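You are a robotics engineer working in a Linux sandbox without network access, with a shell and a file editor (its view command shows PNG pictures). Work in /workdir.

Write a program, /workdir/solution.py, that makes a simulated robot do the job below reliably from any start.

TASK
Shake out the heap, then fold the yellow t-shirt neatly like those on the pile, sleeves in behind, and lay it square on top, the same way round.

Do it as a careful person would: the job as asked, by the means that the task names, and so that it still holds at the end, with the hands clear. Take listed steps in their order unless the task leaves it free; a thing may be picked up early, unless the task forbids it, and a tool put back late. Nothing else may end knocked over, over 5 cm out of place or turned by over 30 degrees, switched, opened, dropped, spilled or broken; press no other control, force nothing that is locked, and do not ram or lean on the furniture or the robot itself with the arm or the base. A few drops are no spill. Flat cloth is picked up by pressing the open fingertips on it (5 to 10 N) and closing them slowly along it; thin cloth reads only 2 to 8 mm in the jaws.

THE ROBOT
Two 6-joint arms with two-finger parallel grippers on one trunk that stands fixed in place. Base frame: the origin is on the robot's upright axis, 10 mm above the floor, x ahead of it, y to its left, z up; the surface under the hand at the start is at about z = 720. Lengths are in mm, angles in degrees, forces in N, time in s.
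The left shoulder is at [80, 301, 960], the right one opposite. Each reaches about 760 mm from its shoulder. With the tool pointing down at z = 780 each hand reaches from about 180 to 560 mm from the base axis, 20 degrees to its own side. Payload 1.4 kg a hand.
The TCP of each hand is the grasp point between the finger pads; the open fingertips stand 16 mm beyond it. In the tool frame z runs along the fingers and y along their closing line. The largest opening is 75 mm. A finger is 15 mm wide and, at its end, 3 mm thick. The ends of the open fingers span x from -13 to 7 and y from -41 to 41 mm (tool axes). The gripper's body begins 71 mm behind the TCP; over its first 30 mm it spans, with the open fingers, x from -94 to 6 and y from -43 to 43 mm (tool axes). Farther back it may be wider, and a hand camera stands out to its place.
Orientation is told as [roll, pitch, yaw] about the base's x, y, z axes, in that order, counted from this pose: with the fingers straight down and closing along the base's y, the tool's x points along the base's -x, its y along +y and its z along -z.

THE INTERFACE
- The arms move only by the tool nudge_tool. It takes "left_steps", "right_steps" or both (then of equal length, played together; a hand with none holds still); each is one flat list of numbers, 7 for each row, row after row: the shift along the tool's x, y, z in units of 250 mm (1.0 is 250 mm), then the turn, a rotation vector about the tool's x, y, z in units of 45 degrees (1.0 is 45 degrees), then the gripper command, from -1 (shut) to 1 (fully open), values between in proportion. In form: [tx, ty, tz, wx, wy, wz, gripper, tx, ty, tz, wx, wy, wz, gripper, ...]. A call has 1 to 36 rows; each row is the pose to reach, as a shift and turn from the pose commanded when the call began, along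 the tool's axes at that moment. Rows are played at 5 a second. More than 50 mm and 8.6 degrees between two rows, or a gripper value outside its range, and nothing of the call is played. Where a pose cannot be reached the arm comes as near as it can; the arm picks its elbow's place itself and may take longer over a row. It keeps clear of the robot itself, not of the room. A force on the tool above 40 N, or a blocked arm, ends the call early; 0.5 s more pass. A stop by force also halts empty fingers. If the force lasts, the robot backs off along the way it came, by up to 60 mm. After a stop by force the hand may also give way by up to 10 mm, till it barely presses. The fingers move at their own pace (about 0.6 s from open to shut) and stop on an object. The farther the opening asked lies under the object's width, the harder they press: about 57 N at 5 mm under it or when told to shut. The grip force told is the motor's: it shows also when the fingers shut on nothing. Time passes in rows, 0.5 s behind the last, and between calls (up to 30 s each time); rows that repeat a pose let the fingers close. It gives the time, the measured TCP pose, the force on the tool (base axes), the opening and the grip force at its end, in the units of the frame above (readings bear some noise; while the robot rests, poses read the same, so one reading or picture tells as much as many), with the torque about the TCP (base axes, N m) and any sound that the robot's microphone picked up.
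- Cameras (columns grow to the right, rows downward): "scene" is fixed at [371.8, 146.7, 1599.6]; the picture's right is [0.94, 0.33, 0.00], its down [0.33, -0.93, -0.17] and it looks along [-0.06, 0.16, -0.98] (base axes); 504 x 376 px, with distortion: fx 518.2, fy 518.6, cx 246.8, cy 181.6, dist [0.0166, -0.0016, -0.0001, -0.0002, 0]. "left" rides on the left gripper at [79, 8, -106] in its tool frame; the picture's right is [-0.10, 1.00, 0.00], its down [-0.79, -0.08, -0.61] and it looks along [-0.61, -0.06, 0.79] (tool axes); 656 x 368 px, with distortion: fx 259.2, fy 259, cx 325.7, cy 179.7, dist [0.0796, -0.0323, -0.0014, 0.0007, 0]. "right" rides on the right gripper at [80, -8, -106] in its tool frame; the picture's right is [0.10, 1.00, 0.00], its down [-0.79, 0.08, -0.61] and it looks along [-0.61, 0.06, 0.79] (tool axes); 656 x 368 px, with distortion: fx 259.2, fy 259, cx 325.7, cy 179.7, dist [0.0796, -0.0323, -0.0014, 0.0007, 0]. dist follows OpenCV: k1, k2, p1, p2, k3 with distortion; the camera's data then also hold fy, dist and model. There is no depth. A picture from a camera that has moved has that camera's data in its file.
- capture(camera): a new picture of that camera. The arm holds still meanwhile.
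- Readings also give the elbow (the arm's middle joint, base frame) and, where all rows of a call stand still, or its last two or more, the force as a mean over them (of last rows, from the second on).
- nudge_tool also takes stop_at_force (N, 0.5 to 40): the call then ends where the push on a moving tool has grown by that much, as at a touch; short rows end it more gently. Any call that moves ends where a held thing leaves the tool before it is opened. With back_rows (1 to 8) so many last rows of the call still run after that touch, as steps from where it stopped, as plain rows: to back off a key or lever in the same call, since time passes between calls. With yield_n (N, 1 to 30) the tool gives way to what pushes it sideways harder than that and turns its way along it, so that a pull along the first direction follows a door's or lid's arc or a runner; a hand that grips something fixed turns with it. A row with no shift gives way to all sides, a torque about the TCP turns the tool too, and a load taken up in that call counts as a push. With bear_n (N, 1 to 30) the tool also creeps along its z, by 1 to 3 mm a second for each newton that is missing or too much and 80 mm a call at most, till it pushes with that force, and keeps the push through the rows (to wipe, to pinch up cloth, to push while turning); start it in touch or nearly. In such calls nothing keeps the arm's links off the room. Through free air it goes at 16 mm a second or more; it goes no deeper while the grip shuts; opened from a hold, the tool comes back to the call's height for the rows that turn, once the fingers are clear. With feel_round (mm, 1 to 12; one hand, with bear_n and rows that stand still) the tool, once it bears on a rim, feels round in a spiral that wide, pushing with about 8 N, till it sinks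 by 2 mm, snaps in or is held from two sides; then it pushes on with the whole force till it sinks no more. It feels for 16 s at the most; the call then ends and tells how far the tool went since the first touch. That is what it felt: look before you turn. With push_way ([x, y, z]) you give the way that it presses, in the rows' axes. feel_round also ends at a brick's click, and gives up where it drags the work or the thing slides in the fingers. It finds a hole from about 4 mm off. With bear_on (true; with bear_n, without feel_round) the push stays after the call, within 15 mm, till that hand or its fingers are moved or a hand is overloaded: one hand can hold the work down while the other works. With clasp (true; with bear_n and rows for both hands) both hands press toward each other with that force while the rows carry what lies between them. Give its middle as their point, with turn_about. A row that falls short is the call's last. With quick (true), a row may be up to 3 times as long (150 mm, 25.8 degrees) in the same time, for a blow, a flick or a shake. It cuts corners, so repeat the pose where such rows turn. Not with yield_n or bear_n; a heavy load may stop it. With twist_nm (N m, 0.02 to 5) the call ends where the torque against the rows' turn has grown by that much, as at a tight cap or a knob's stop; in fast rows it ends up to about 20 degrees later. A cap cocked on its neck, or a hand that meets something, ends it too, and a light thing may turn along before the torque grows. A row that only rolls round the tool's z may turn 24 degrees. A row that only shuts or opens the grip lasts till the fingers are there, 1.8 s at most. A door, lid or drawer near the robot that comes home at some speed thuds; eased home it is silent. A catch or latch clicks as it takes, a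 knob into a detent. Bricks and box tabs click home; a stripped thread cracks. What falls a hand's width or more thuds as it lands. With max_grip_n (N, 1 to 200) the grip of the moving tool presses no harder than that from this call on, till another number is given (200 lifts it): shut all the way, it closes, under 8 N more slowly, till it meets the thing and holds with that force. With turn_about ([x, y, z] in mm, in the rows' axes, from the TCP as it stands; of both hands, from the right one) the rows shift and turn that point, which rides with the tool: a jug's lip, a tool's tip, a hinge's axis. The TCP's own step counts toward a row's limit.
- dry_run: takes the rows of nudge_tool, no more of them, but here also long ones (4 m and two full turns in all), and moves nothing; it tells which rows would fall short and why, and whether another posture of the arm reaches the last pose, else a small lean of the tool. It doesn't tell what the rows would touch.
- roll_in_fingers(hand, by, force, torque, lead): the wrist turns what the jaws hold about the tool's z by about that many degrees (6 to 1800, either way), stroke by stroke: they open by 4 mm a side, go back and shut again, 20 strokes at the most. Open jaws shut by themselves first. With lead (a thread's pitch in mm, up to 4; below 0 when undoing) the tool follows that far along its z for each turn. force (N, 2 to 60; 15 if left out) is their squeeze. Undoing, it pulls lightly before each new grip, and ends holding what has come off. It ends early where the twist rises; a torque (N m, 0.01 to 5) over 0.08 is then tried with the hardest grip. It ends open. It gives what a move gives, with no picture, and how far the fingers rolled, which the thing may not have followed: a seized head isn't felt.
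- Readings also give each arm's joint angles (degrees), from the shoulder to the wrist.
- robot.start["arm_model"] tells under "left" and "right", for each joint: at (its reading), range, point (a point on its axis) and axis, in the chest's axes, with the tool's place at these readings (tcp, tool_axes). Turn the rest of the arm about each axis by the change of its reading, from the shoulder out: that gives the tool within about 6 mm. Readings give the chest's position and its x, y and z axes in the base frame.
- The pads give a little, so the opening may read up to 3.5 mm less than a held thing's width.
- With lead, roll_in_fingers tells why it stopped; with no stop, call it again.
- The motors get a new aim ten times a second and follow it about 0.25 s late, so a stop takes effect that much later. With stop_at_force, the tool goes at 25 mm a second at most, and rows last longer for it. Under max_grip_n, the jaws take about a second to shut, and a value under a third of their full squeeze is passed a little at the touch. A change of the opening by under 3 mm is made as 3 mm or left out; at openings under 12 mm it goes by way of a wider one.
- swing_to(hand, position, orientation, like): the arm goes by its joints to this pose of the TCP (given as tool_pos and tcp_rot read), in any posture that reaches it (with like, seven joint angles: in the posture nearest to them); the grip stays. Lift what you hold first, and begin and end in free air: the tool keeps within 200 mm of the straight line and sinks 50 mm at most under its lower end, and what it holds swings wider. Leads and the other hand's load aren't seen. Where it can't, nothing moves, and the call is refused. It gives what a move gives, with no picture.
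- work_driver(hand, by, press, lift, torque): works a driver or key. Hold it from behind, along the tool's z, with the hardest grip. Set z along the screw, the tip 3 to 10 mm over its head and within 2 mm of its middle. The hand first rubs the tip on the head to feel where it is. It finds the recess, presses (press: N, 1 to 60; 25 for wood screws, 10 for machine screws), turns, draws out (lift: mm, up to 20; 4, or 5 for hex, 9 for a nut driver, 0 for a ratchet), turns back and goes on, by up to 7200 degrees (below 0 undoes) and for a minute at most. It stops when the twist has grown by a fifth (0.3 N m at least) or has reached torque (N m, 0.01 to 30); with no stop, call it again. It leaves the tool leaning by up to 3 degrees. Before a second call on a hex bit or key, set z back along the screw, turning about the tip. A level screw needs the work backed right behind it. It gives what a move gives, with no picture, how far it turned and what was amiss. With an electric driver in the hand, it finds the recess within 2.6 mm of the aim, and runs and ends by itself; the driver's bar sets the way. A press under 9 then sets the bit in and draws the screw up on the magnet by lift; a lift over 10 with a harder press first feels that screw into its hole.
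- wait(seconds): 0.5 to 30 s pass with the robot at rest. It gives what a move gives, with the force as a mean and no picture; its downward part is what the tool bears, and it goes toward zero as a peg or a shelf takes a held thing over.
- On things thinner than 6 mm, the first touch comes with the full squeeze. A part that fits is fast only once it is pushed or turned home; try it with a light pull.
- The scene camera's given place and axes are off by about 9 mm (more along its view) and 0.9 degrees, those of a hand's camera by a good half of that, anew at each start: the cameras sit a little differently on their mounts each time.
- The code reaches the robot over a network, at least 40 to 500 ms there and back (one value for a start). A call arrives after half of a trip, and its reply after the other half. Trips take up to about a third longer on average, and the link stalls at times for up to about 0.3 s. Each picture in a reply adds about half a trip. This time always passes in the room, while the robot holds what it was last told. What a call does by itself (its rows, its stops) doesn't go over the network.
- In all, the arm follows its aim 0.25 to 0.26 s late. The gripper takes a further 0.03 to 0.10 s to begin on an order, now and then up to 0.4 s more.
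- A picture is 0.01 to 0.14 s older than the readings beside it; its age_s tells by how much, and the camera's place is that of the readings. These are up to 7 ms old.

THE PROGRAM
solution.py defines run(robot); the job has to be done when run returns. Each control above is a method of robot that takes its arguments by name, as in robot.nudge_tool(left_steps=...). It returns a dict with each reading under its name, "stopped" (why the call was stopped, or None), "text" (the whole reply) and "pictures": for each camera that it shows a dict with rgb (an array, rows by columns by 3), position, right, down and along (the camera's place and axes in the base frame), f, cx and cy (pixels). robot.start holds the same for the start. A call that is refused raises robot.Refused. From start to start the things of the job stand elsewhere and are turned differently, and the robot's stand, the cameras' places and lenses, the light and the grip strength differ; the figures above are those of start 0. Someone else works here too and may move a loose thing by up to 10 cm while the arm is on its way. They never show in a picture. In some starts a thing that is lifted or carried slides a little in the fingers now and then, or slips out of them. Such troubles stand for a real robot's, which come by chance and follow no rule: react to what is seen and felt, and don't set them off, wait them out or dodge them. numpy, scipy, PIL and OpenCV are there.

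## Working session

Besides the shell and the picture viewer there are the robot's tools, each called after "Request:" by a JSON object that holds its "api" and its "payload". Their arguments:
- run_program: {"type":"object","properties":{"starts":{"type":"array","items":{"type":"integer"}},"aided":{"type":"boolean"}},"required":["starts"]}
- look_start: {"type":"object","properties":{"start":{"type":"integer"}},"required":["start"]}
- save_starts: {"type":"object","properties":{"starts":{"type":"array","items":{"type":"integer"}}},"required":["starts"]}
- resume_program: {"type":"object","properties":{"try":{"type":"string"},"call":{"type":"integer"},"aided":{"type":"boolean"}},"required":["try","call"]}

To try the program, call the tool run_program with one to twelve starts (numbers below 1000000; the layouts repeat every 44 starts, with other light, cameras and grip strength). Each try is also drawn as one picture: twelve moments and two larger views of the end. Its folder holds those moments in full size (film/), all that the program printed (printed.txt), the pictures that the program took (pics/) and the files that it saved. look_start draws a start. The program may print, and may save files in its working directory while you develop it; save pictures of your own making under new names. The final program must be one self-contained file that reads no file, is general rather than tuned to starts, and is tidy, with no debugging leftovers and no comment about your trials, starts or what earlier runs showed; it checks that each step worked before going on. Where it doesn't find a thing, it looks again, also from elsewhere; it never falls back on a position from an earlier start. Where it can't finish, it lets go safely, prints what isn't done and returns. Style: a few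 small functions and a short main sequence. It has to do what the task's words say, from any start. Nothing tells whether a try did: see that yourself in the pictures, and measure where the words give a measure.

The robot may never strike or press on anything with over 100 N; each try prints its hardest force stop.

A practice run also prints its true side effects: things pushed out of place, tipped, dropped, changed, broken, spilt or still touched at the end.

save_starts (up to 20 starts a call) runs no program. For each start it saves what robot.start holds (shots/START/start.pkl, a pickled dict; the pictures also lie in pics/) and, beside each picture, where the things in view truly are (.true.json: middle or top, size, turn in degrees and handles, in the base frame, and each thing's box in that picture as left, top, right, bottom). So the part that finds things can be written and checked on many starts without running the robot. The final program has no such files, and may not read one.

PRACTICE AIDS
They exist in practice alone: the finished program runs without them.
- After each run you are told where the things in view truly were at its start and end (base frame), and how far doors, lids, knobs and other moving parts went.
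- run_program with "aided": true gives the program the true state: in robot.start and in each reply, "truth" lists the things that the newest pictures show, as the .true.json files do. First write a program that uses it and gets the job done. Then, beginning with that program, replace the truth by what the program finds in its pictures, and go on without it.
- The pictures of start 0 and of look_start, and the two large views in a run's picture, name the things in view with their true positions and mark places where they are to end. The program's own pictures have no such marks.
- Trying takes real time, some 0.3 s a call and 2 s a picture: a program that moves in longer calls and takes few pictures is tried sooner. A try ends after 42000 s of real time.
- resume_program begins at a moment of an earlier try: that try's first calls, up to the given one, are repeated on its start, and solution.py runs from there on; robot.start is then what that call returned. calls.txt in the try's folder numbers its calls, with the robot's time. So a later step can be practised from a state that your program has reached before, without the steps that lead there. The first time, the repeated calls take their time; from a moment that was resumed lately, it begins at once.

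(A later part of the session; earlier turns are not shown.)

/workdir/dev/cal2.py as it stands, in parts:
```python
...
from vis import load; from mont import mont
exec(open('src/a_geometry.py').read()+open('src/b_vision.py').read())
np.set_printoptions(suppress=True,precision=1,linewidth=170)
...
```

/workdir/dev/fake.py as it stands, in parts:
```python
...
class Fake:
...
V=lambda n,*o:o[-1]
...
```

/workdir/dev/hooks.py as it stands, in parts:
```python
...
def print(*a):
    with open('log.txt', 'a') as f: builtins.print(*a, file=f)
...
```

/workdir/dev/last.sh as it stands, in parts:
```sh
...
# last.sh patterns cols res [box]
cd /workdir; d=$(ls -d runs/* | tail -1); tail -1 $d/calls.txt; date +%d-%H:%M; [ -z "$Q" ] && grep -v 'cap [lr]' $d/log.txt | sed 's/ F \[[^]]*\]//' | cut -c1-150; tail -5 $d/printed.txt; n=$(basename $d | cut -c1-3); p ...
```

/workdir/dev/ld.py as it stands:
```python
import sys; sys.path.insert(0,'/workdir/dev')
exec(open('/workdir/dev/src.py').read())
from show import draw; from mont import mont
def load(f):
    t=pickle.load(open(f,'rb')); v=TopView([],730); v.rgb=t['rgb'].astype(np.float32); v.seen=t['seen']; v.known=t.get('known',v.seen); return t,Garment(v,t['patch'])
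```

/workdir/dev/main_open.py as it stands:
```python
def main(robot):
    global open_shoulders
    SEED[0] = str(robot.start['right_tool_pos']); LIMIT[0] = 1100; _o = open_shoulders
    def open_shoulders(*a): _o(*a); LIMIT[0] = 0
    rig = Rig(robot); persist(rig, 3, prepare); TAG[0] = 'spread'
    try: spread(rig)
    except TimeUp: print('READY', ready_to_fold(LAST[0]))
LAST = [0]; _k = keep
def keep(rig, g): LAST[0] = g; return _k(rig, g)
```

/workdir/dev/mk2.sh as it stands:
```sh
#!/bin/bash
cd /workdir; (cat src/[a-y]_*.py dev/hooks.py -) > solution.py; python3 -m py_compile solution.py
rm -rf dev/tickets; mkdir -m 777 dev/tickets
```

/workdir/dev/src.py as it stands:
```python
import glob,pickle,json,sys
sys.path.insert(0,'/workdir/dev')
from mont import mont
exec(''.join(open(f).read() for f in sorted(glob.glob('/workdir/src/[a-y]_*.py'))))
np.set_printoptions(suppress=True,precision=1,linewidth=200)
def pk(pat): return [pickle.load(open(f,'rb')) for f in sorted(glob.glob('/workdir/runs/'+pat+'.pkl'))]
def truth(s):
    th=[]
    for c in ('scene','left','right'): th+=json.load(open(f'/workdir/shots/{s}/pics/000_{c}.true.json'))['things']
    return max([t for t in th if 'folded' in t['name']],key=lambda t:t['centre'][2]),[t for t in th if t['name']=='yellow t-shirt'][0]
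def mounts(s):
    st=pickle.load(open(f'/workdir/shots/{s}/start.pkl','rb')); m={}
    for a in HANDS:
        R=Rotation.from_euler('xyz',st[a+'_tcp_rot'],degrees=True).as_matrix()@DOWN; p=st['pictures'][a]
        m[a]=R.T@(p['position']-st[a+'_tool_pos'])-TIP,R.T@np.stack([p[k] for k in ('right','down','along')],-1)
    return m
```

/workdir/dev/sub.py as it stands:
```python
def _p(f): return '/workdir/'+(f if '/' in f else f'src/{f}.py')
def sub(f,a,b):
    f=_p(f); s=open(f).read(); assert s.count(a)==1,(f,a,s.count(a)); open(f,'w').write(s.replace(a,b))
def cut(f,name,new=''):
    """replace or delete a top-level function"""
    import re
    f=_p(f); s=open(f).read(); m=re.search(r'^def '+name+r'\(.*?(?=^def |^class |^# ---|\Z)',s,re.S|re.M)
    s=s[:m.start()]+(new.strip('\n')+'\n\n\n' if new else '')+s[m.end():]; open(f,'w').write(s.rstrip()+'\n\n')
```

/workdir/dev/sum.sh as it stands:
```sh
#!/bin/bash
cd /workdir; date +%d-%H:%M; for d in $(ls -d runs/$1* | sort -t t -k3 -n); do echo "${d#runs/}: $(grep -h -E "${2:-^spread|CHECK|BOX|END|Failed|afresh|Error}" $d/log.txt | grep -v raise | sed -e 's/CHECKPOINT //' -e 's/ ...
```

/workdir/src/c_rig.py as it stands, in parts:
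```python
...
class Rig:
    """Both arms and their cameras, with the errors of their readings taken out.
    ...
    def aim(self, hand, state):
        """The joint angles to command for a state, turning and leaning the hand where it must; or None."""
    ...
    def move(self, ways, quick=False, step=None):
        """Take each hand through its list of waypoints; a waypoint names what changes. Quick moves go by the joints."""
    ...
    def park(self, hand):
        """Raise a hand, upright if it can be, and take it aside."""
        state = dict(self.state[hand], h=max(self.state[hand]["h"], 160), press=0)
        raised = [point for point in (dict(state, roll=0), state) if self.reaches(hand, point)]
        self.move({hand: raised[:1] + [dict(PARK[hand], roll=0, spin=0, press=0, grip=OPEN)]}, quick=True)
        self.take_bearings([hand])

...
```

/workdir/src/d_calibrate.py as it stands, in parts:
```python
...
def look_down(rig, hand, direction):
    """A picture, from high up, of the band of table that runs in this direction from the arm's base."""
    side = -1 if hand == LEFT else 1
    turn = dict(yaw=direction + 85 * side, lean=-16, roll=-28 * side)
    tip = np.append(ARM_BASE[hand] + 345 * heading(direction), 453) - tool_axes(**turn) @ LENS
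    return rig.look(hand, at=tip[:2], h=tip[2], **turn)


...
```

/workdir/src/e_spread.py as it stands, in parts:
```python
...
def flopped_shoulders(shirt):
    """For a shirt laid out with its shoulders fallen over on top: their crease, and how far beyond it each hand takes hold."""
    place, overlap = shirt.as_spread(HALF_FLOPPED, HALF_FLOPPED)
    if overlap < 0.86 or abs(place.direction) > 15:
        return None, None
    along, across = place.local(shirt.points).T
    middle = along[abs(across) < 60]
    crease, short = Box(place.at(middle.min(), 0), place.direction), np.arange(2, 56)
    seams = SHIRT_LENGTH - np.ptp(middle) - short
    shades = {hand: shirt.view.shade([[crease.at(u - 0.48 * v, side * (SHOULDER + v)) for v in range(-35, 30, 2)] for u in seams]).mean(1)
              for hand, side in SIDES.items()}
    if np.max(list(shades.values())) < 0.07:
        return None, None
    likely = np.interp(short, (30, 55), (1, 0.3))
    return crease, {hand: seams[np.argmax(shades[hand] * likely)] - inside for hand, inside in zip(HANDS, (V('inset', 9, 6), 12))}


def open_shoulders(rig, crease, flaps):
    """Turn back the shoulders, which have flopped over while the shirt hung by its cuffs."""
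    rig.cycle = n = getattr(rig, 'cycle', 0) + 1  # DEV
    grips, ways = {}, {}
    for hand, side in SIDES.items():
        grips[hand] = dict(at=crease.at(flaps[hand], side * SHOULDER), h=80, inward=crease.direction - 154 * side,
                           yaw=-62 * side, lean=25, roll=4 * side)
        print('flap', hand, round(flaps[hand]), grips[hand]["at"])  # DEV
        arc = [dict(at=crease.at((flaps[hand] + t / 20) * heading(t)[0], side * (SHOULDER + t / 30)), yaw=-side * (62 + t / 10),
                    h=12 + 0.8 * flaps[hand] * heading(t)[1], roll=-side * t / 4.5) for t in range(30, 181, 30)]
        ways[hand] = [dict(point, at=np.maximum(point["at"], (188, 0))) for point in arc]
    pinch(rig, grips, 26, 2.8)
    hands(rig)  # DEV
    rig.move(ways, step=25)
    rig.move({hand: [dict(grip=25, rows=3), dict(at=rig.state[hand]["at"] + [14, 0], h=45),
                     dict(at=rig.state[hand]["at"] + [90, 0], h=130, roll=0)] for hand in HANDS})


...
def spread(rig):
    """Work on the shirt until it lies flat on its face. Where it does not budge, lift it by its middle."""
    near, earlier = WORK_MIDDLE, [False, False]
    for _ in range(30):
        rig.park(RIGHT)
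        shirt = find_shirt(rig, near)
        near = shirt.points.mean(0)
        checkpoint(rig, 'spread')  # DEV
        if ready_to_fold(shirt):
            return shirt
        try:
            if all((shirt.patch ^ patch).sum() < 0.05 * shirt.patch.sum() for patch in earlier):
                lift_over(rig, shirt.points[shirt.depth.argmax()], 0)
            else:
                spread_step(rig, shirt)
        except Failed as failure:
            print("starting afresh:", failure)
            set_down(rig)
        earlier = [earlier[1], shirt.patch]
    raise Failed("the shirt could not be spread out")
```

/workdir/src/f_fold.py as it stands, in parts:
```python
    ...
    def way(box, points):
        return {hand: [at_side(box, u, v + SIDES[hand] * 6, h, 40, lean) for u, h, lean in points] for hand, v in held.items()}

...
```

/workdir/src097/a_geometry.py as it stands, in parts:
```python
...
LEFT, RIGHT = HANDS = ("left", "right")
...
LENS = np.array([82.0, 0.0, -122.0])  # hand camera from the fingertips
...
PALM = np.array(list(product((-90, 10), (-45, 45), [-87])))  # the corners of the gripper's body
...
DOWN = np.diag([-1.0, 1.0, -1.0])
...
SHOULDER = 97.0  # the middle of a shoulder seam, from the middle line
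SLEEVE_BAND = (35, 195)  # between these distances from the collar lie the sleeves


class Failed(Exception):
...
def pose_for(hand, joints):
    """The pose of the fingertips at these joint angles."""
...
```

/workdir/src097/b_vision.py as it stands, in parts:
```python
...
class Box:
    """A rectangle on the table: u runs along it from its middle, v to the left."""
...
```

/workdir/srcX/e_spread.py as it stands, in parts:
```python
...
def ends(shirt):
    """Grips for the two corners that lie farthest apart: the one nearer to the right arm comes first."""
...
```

View /workdir/view/a.png

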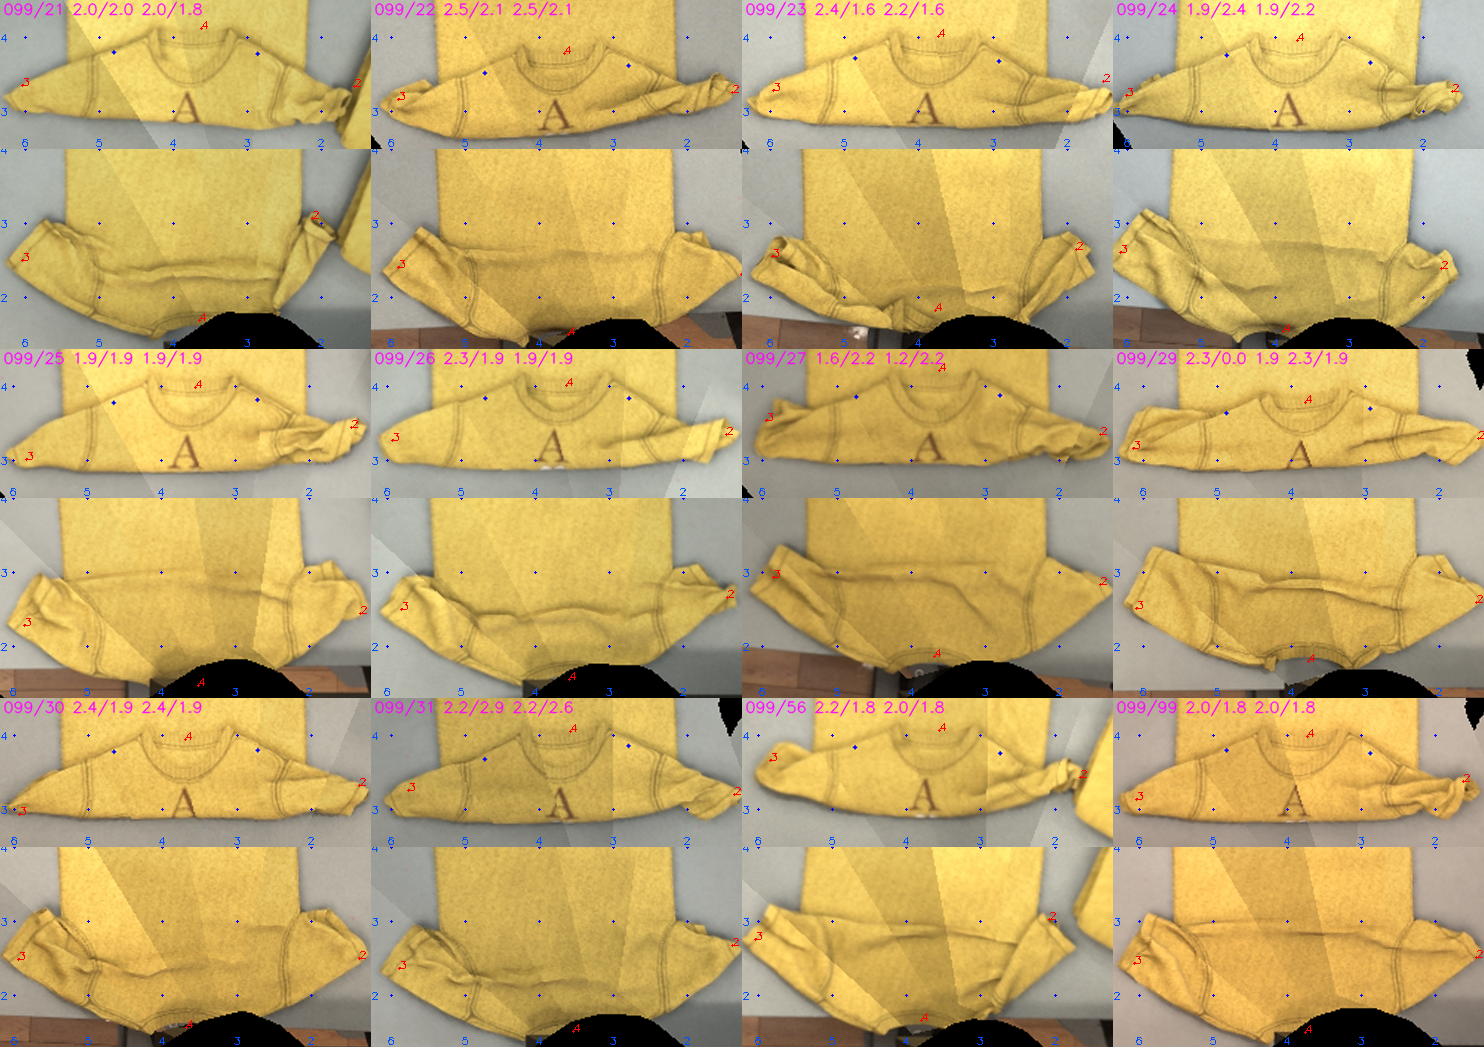

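```bash
cd /workdir; python3 - <<'E'
exec(open('dev/sub.py').read())
sub('e_spread',"(V('inset', 9, 6), 12)","(14, 18)")
sub('e_spread','''    rig.move({hand: [dict(grip=25, rows=3), dict(at=rig.state[hand]["at"] + [14, 0], h=45),
                     dict(at=rig.state[hand]["at"] + [90, 0], h=130, roll=0)] for hand in HANDS})''',
'''    ends = {hand: way[-1]["at"] for hand, way in ways.items()}
    rig.move({hand: [dict(grip=25, rows=3), dict(at=end - [V('wipe', 22, 34), 0], h=9, rows=4), dict(h=45, rows=2),
                     dict(at=end + [90, 0], h=130, roll=0)] for hand, end in ends.items()})''')
sub('e_spread','    for _ in range(30):\n','    while rig.reading["time_s"] < PATIENCE:\n')
sub('a_geometry','''lie the sleeves
''','''lie the sleeves
PATIENCE = 1800.0  # seconds after which the shirt is not spread out anew
''')
E
timeout 300 python3 dev/fake.py <<'E' | head -20
for y in (360,385):
    robot=Fake(); rig=Rig(robot); robot.verbose=0; rig.park(RIGHT); look_down(rig,LEFT,0); 
    _m=rig.move
    def mv(ways,**k):
        if any(p.get('h')==9 for p in ways.get(LEFT,[])):
            for h,w in ways.items():
                s=dict(rig.state[h])
                for p in w[:3]:
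                    s.update({a:b for a,b in p.items() if a!='rows'}); j=rig.aim(h,s)
                    if j is None: print(h,'none'); continue
                    tip,ax=pose_for(h,j); print(h,tip.round(),Rotation.from_matrix(ax@DOWN).as_euler('ZYX',degrees=True).round(),(tip+ax@LENS).round(),(tip+PALM@ax.T)[:,0].min().round())
        _m(ways,**k)
    rig.move=mv
    open_shoulders(rig,Box((285,y),0),{LEFT:92,RIGHT:90})
E
```

```text
flap left 92 [377. 457.]
flap right 90 [375. 263.]
rows 12 gap 134@0 camh 59 camx 173 l [196. 473. 755.] lean 13..25 r [196. 246. 756.] lean 27..36
left [188. 463. 753.] [-66. -13. -45.] [226. 589. 819.] 202.0
left [154. 463. 750.] [-64. -11. -45.] [189. 588. 819.] 169.0
left [154. 463. 786.] [-64. -11. -45.] [189. 588. 855.] 169.0
right [188. 257. 754.] [ 77. -29.  40.] [238. 125. 796.] 197.0
right [154. 257. 751.] [ 80. -27.  40.] [211. 130. 797.] 166.0
right [154. 257. 787.] [ 77. -25.  40.] [205. 128. 837.] 164.0
rows 16 gap 133@6 camh 61 camx 139 l [276. 472. 879.] lean 11..24 r [276. 247. 877.] lean 25..30
flap left 92 [377. 482.]
flap right 90 [375. 288.]
rows 17 gap 134@1 camh 24 camx 295 l [372. 490. 759.] lean 25..25 r [368. 277. 759.] lean 39..42
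rows 12 gap 146@0 camh 51 camx 172 l [196. 498. 754.] lean 11..25 r [195. 270. 756.] lean 31..41
left [188. 488. 753.] [-64. -11. -45.] [224. 613. 821.] 202.0
left [154. 488. 749.] [-62.  -9. -45.] [187. 612. 821.] 169.0
left [154. 488. 785.] [-62.  -9. -45.] [187. 612. 857.] 169.0
right [188. 282. 754.] [ 74. -33.  40.] [230. 145. 788.] 192.0
right [154. 282. 751.] [ 74. -28.  40.] [197. 149. 795.] 160.0
right [154. 282. 787.] [ 74. -28.  40.] [197. 149. 831.] 160.0
```

```bash
cd /workdir && python3 - <<'E'
exec(open('dev/sub.py').read())
sub('e_spread',"dict(at=end - [V('wipe', 22, 34), 0], h=9, rows=4), dict(h=45, rows=2),","dict(at=end - [20, 0], h=V('wipe', 5, 10), rows=4), dict(at=end, h=45, rows=2),")
E
dev/mk2.sh < dev/main_open.py
```

```text
(no output)
```

Request:
{"api": "run_program", "payload": {"starts": [23,25,26,30,31,99,69,74,75,68], "aided": true}}

```text
start 23: the program ran to its end; ended at 223 s after 163 calls; force stops 0; side effects: none; picture: runs/100_start23/film.png
truly, at the start (base frame, mm): yellow t-shirt middle [415.0, 232.0, 755.0], its own corners (two of the hem, then the upper outer ends) [[411.0, 153.0, 724.0], [410.0, 225.0, 724.0], [518.0, 270.0, 724.0], [333.0, 186.0, 724.0]], the middle of its top edge [447.0, 313.0, 728.0], 20% lying open; folded yellow t-shirt middle [316.0, -179.0, 754.0], turned -86.0 degrees; folded yellow t-shirt middle [329.0, -168.0, 733.0], turned -88.0 degrees
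truly, at the end (base frame, mm): yellow t-shirt middle [333.0, 387.0, 728.0], its own corners (two of the hem, then the upper outer ends) [[548.0, 547.0, 725.0], [548.0, 228.0, 729.0], [236.0, 153.0, 737.0], [266.0, 598.0, 726.0]], the middle of its top edge [205.0, 381.0, 750.0], 88% lying open; folded yellow t-shirt middle [316.0, -179.0, 754.0], turned -86.0 degrees; folded yellow t-shirt middle [329.0, -168.0, 733.0], turned -88.0 degrees

start 25: the program ran to its end; ended at 164 s after 136 calls; force stops 0; side effects: none; picture: runs/100_start25/film.png
truly, at the start (base frame, mm): yellow t-shirt middle [453.0, 330.0, 767.0], its own corners (two of the hem, then the upper outer ends) [[448.0, 409.0, 737.0], [458.0, 337.0, 737.0], [356.0, 279.0, 736.0], [530.0, 385.0, 736.0]], the middle of its top edge [432.0, 246.0, 740.0], 20% lying open; folded yellow t-shirt middle [395.0, 1.0, 767.0], turned -70.0 degrees; folded yellow t-shirt middle [403.0, 11.0, 745.0], turned -73.0 degrees
truly, at the end (base frame, mm): yellow t-shirt middle [327.0, 383.0, 739.0], its own corners (two of the hem, then the upper outer ends) [[546.0, 542.0, 743.0], [546.0, 222.0, 740.0], [226.0, 149.0, 741.0], [240.0, 610.0, 739.0]], the middle of its top edge [150.0, 378.0, 735.0], 94% lying open; folded yellow t-shirt middle [395.0, 1.0, 767.0], turned -70.0 degrees; folded yellow t-shirt middle [403.0, 11.0, 745.0], turned -73.0 degrees

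start 26: the program ran to its end; ended at 293 s after 178 calls; force stops 0; side effects: none; picture: runs/100_start26/film.png
truly, at the start (base frame, mm): yellow t-shirt middle [379.0, 334.0, 766.0], its own corners (two of the hem, then the upper outer ends) [[389.0, 255.0, 736.0], [375.0, 326.0, 736.0], [473.0, 390.0, 736.0], [306.0, 273.0, 736.0]], the middle of its top edge [395.0, 419.0, 740.0], 20% lying open; folded yellow t-shirt middle [328.0, -59.0, 766.0], turned -90.0 degrees; folded yellow t-shirt middle [338.0, -59.0, 745.0], turned -92.0 degrees
truly, at the end (base frame, mm): yellow t-shirt middle [328.0, 393.0, 738.0], its own corners (two of the hem, then the upper outer ends) [[549.0, 556.0, 740.0], [550.0, 240.0, 739.0], [228.0, 147.0, 742.0], [237.0, 613.0, 738.0]], the middle of its top edge [136.0, 386.0, 736.0], 95% lying open; folded yellow t-shirt middle [328.0, -59.0, 766.0], turned -90.0 degrees; folded yellow t-shirt middle [338.0, -59.0, 745.0], turned -92.0 degrees

start 30: the program ran to its end; ended at 202 s after 140 calls; force stops 0; side effects: none; picture: runs/100_start30/film.png
truly, at the start (base frame, mm): yellow t-shirt middle [441.0, 252.0, 762.0], its own corners (two of the hem, then the upper outer ends) [[439.0, 331.0, 731.0], [446.0, 259.0, 731.0], [341.0, 206.0, 731.0], [520.0, 304.0, 731.0]], the middle of its top edge [416.0, 169.0, 735.0], 20% lying open; folded yellow t-shirt middle [338.0, -32.0, 761.0], turned -95.0 degrees; folded yellow t-shirt middle [348.0, -31.0, 740.0], turned -97.0 degrees
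truly, at the end (base frame, mm): yellow t-shirt middle [328.0, 395.0, 734.0], its own corners (two of the hem, then the upper outer ends) [[542.0, 559.0, 736.0], [550.0, 238.0, 733.0], [257.0, 164.0, 745.0], [235.0, 613.0, 733.0]], the middle of its top edge [152.0, 387.0, 731.0], 90% lying open; folded yellow t-shirt middle [338.0, -32.0, 761.0], turned -95.0 degrees; folded yellow t-shirt middle [348.0, -31.0, 740.0], turned -97.0 degrees

start 31: the program ran to its end; ended at 160 s after 141 calls; force stops 0; side effects: gift tee is still touched; picture: runs/100_start31/film.png
truly, at the start (base frame, mm): yellow t-shirt middle [417.0, 286.0, 769.0], its own corners (two of the hem, then the upper outer ends) [[413.0, 365.0, 739.0], [421.0, 293.0, 739.0], [317.0, 238.0, 738.0], [494.0, 339.0, 738.0]], the middle of its top edge [393.0, 203.0, 742.0], 20% lying open; folded yellow t-shirt middle [359.0, -18.0, 768.0], turned -95.0 degrees; folded yellow t-shirt middle [368.0, -18.0, 747.0], turned -97.0 degrees
truly, at the end (base frame, mm): yellow t-shirt middle [334.0, 372.0, 741.0], its own corners (two of the hem, then the upper outer ends) [[544.0, 542.0, 742.0], [556.0, 222.0, 740.0], [261.0, 132.0, 743.0], [224.0, 594.0, 748.0]], the middle of its top edge [152.0, 352.0, 739.0], 92% lying open; folded yellow t-shirt middle [368.0, -18.0, 747.0], turned -97.0 degrees; folded yellow t-shirt middle [359.0, -18.0, 768.0], turned -95.0 degrees
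CRASH

start 99: the program ran to its end; ended at 182 s after 136 calls; force stops 0; side effects: none; picture: runs/100_start99/film.png
truly, at the start (base frame, mm): yellow t-shirt middle [403.0, 302.0, 769.0], its own corners (two of the hem, then the upper outer ends) [[399.0, 381.0, 739.0], [408.0, 309.0, 739.0], [305.0, 252.0, 739.0], [480.0, 357.0, 739.0]], the middle of its top edge [381.0, 218.0, 742.0], 20% lying open; folded yellow t-shirt middle [312.0, -91.0, 769.0], turned -94.0 degrees; folded yellow t-shirt middle [322.0, -92.0, 747.0], turned -97.0 degrees; laundry basket middle [651.0, 4.0, 780.0], turned -94.0 degrees
truly, at the end (base frame, mm): yellow t-shirt middle [320.0, 378.0, 741.0], its own corners (two of the hem, then the upper outer ends) [[531.0, 546.0, 743.0], [547.0, 227.0, 740.0], [256.0, 159.0, 743.0], [219.0, 598.0, 750.0]], the middle of its top edge [129.0, 361.0, 739.0], 94% lying open; folded yellow t-shirt middle [312.0, -91.0, 769.0], turned -94.0 degrees; laundry basket middle [651.0, 4.0, 780.0], turned -94.0 degrees; folded yellow t-shirt middle [322.0, -92.0, 747.0], turned -97.0 degrees

start 69: the program ran to its end; ended at 163 s after 136 calls; force stops 0; side effects: none; picture: runs/100_start69/film.png
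truly, at the start (base frame, mm): yellow t-shirt middle [453.0, 330.0, 753.0], its own corners (two of the hem, then the upper outer ends) [[448.0, 409.0, 722.0], [458.0, 337.0, 722.0], [356.0, 279.0, 722.0], [530.0, 385.0, 722.0]], the middle of its top edge [432.0, 246.0, 726.0], 20% lying open; folded yellow t-shirt middle [395.0, 1.0, 752.0], turned -70.0 degrees; folded yellow t-shirt middle [403.0, 11.0, 731.0], turned -73.0 degrees
truly, at the end (base frame, mm): yellow t-shirt middle [326.0, 389.0, 725.0], its own corners (two of the hem, then the upper outer ends) [[544.0, 552.0, 723.0], [549.0, 234.0, 723.0], [250.0, 154.0, 729.0], [226.0, 611.0, 729.0]], the middle of its top edge [147.0, 375.0, 709.0], 94% lying open; folded yellow t-shirt middle [395.0, 1.0, 752.0], turned -70.0 degrees; folded yellow t-shirt middle [403.0, 11.0, 731.0], turned -73.0 degrees

start 74: the program ran to its end; ended at 170 s after 140 calls; force stops 0; side effects: none; picture: runs/100_start74/film.png
truly, at the start (base frame, mm): yellow t-shirt middle [441.0, 252.0, 769.0], its own corners (two of the hem, then the upper outer ends) [[439.0, 331.0, 739.0], [446.0, 259.0, 739.0], [341.0, 206.0, 738.0], [520.0, 304.0, 738.0]], the middle of its top edge [416.0, 169.0, 742.0], 20% lying open; folded yellow t-shirt middle [338.0, -32.0, 768.0], turned -95.0 degrees; folded yellow t-shirt middle [348.0, -31.0, 747.0], turned -97.0 degrees
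truly, at the end (base frame, mm): yellow t-shirt middle [317.0, 398.0, 741.0], its own corners (two of the hem, then the upper outer ends) [[534.0, 562.0, 747.0], [544.0, 245.0, 740.0], [251.0, 179.0, 746.0], [210.0, 625.0, 750.0]], the middle of its top edge [135.0, 382.0, 721.0], 94% lying open; folded yellow t-shirt middle [338.0, -32.0, 768.0], turned -95.0 degrees; folded yellow t-shirt middle [348.0, -31.0, 747.0], turned -97.0 degrees

start 75: the program ran to its end; ended at 176 s after 137 calls; force stops 0; side effects: none; picture: runs/100_start75/film.png
truly, at the start (base frame, mm): yellow t-shirt middle [417.0, 286.0, 755.0], its own corners (two of the hem, then the upper outer ends) [[413.0, 365.0, 725.0], [421.0, 293.0, 724.0], [317.0, 238.0, 724.0], [494.0, 339.0, 724.0]], the middle of its top edge [393.0, 203.0, 728.0], 20% lying open; folded yellow t-shirt middle [359.0, -18.0, 754.0], turned -95.0 degrees; folded yellow t-shirt middle [368.0, -18.0, 733.0], turned -97.0 degrees
truly, at the end (base frame, mm): yellow t-shirt middle [321.0, 387.0, 727.0], its own corners (two of the hem, then the upper outer ends) [[543.0, 549.0, 728.0], [542.0, 228.0, 725.0], [231.0, 155.0, 728.0], [234.0, 607.0, 728.0]], the middle of its top edge [133.0, 381.0, 725.0], 96% lying open; folded yellow t-shirt middle [359.0, -18.0, 754.0], turned -95.0 degrees; folded yellow t-shirt middle [368.0, -18.0, 733.0], turned -97.0 degrees

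start 68: the program ran to its end; ended at 370 s after 212 calls; force stops 0; side effects: none; picture: runs/100_start68/film.png
truly, at the start (base frame, mm): yellow t-shirt middle [453.0, 240.0, 759.0], its own corners (two of the hem, then the upper outer ends) [[456.0, 319.0, 729.0], [458.0, 247.0, 729.0], [352.0, 199.0, 728.0], [535.0, 288.0, 728.0]], the middle of its top edge [424.0, 159.0, 732.0], 20% lying open; folded yellow t-shirt middle [333.0, -144.0, 759.0], turned -81.0 degrees; folded yellow t-shirt middle [344.0, -132.0, 737.0], turned -84.0 degrees
truly, at the end (base frame, mm): yellow t-shirt middle [378.0, 374.0, 734.0], its own corners (two of the hem, then the upper outer ends) [[562.0, 207.0, 729.0], [575.0, 524.0, 730.0], [341.0, 602.0, 738.0], [349.0, 166.0, 746.0]], the middle of its top edge [376.0, 372.0, 735.0], 70% lying open; folded yellow t-shirt middle [333.0, -144.0, 759.0], turned -81.0 degrees; folded yellow t-shirt middle [344.0, -132.0, 737.0], turned -84.0 degrees
```

```bash
cd /workdir && W=90 dev/sum.sh 100 'VAR|afresh|again:|Error|^spread' | cut -c1-300 | head -14; grep -h 'out of reach' runs/100_*/log.txt | cut -c90-260 | head -5; python3 dev/flaps.py 100 4
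```

```text
05-05:30
100_start23: wipe 5;
100_start25: wipe 5;
100_start26: wipe 10;
100_start30: wipe 10;
100_start31: wipe 10;starting afresh: stopped in row 8 (right hand): the arm was blocked (arm near the robot's ;
100_start68: wipe 5;starting afresh: stopped in row 7 (right hand): the arm was blocked (arm near the robot's ;spread [230. 425.] 6 [379, 368];
100_start69: wipe 5;
100_start74: wipe 10;
100_start75: wipe 5;
100_start99: wipe 10;
] g31.2  right hand out of reach, approached as far as the arm can: row 1 (row 1: the arm would meet the robot's body; short by 13.0 mm and 0.0 degrees)
pproached as far as the arm can: row 1 (row 1: the arm would meet the robot's body; short by 63.0 mm and 20.0 degrees)
] g31.6  right hand out of reach, approached as far as the arm can: row 1 (row 1: the arm would meet the robot's body; short by 4.0 mm and 0.0 degrees)
pproached as far as the arm can: row 1 (row 1: the arm would meet the robot's body; short by 63.0 mm and 20.0 degrees)
```

View /workdir/view/a.png

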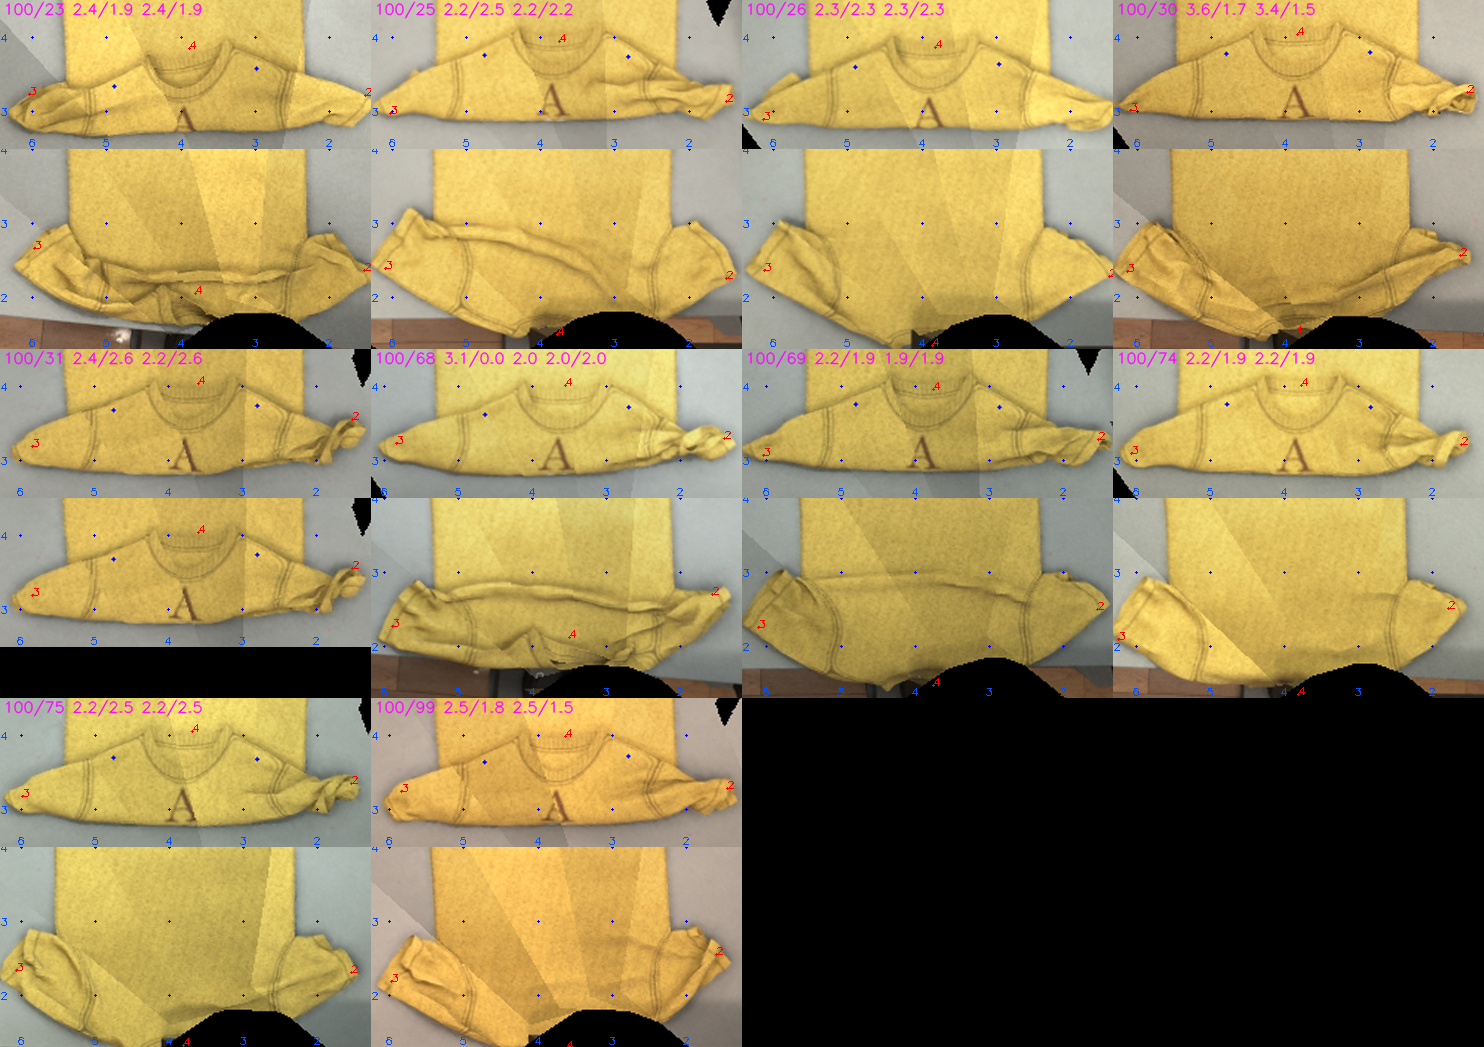

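```bash
cd /workdir; for s in 31 68; do grep -B2 -A7 -m1 'afresh' runs/100_start$s/log.txt | sed 's/out of reach, approached as far as the arm can//g; s/; the commanded pose is now the measured one//' | cut -c1-270; done | head -24; for d in runs/100_* runs/099_*; do grep -A6 '^flap right' $d/log.txt | grep -E ' R \[(1|20)' | head -1 | sed 's/.* R //' | cut -c1-32; done | tr '\n' ';'
```

```text
VAR wipe 10
[128 t=150 w=431] L [175 476  21] l18 e[-102    0 -114] g24.7 R [176 272  25] l36 e[-103   -4 -112] g25.2 stopped in row 8 (right hand): the arm was blocked (arm near the robot's body)
starting afresh: stopped in row 8 (right hand): the arm was blocked (arm near the robot's body)
[131 t=152 w=449] L [174 476  32] l18 e[ 0  1 -8] g30.7 R [176 272  25] l36 e[  0   0 -19] g31.2  right hand : row 1 (row 1: the arm would meet the robot's body; short by 13.0 mm and 0.0 degrees)
[134 t=156 w=452] L [230 637 223] l10 e[ 0 -3  1] g74.9 
[136 t=158 w=459] R [174 271  26] l36 e[-126  764 -212] g50.4  right hand : row 1 (row 1: the arm would meet the robot's body; short by 63.0 mm and 20.0 degrees)
[139 t=160 w=469] R [191 277  37] l33 e[-110  771 -201] g74.9 stopped in row 2 (left hand): the arm was blocked (arm near the other arm)
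Traceback (most recent call last):
  File "solution.py", line 1212, in run
    try: main(Spy(robot))
VAR wipe 5
[130 t=210 w=575] L [180 467  19] l17 e[ -97   -1 -115] g25.0 R [182 263  22] l35 e[ -95   -4 -114] g24.6 stopped in row 7 (right hand): the arm was blocked (arm near the robot's body)
starting afresh: stopped in row 7 (right hand): the arm was blocked (arm near the robot's body)
[133 t=214 w=591] L [180 467  30] l17 e[ 1  0 -9] g31.2 R [182 261  26] l34 e[  0  -2 -15] g31.6  right hand : row 1 (row 1: the arm would meet the robot's body; short by 4.0 mm and 0.0 degrees)
[136 t=218 w=608] L [231 640 223] l10 e[1 0 1] g74.9 
[138 t=221 w=619] R [182 261  26] l34 e[-123  760 -209] g49.5  right hand : row 1 (row 1: the arm would meet the robot's body; short by 63.0 mm and 20.0 degrees)
[141 t=226 w=637] R [ 289 -481  238] l10 e[-1 -1 -4] g74.5 
[143 t=230 w=639] L [455 395 340] l-18 e[-2 -2 -7] g74.9 
[145 t=232 w=640] L [467 267 348] l-18 e[-1 -2  2] g74.9 
[147 t=234 w=642] L [321 613 349] l-18 e[-3  1  2] g74.9 
[191 291  22] l42 e[3 5 4] g1.9 ;[189 283  25] l42 e[1 5 7] g2.2 ;[188 295  23] l41 e[0 5 6] g2.3 ;[193 286  20] l40 e[3 5 3] g1.5 ;[189 276  25] l39 e[1 5 8] g2.6 ;[189 270  21] l37 e[1 6 5] g2.0 ;[189 286  22] l43 e[1 3 5] g1.9 ;[187 284  21] l42 e[-1  3  4] g1;[186 285  23] l40 e[-2  5  6] g2;[189 272  22] l38 e[1 5 5] g1.5 ;[189 289  22] l31 e[1 4 6] g1.8 ;[188 274  26] l36 e[ 0  5 10] g2;[189 291  21] l40 e[1 5 3] g1.6 ;[188 281  21] l38 e[0 2 4] g2.2 ;[189 262  22] l36 e[1 3 5] g1.9 ;[190 272  20] l37 e[2 4 3] g1.9 ;[192 278  19] l39 e[2 1 2] g2.2 ;[202 288  19] l41 e[3 2 2] g1.9 ;[190 268  21] l38 e[2 2 4] g1.9 ;[188 274  19] l38 e[0 4 2] g2.6 ;[188 294  23] l43 e[0 2 5] g1.8 ;[188 285  21] l39 e[0 3 4] g1.8 ;
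```

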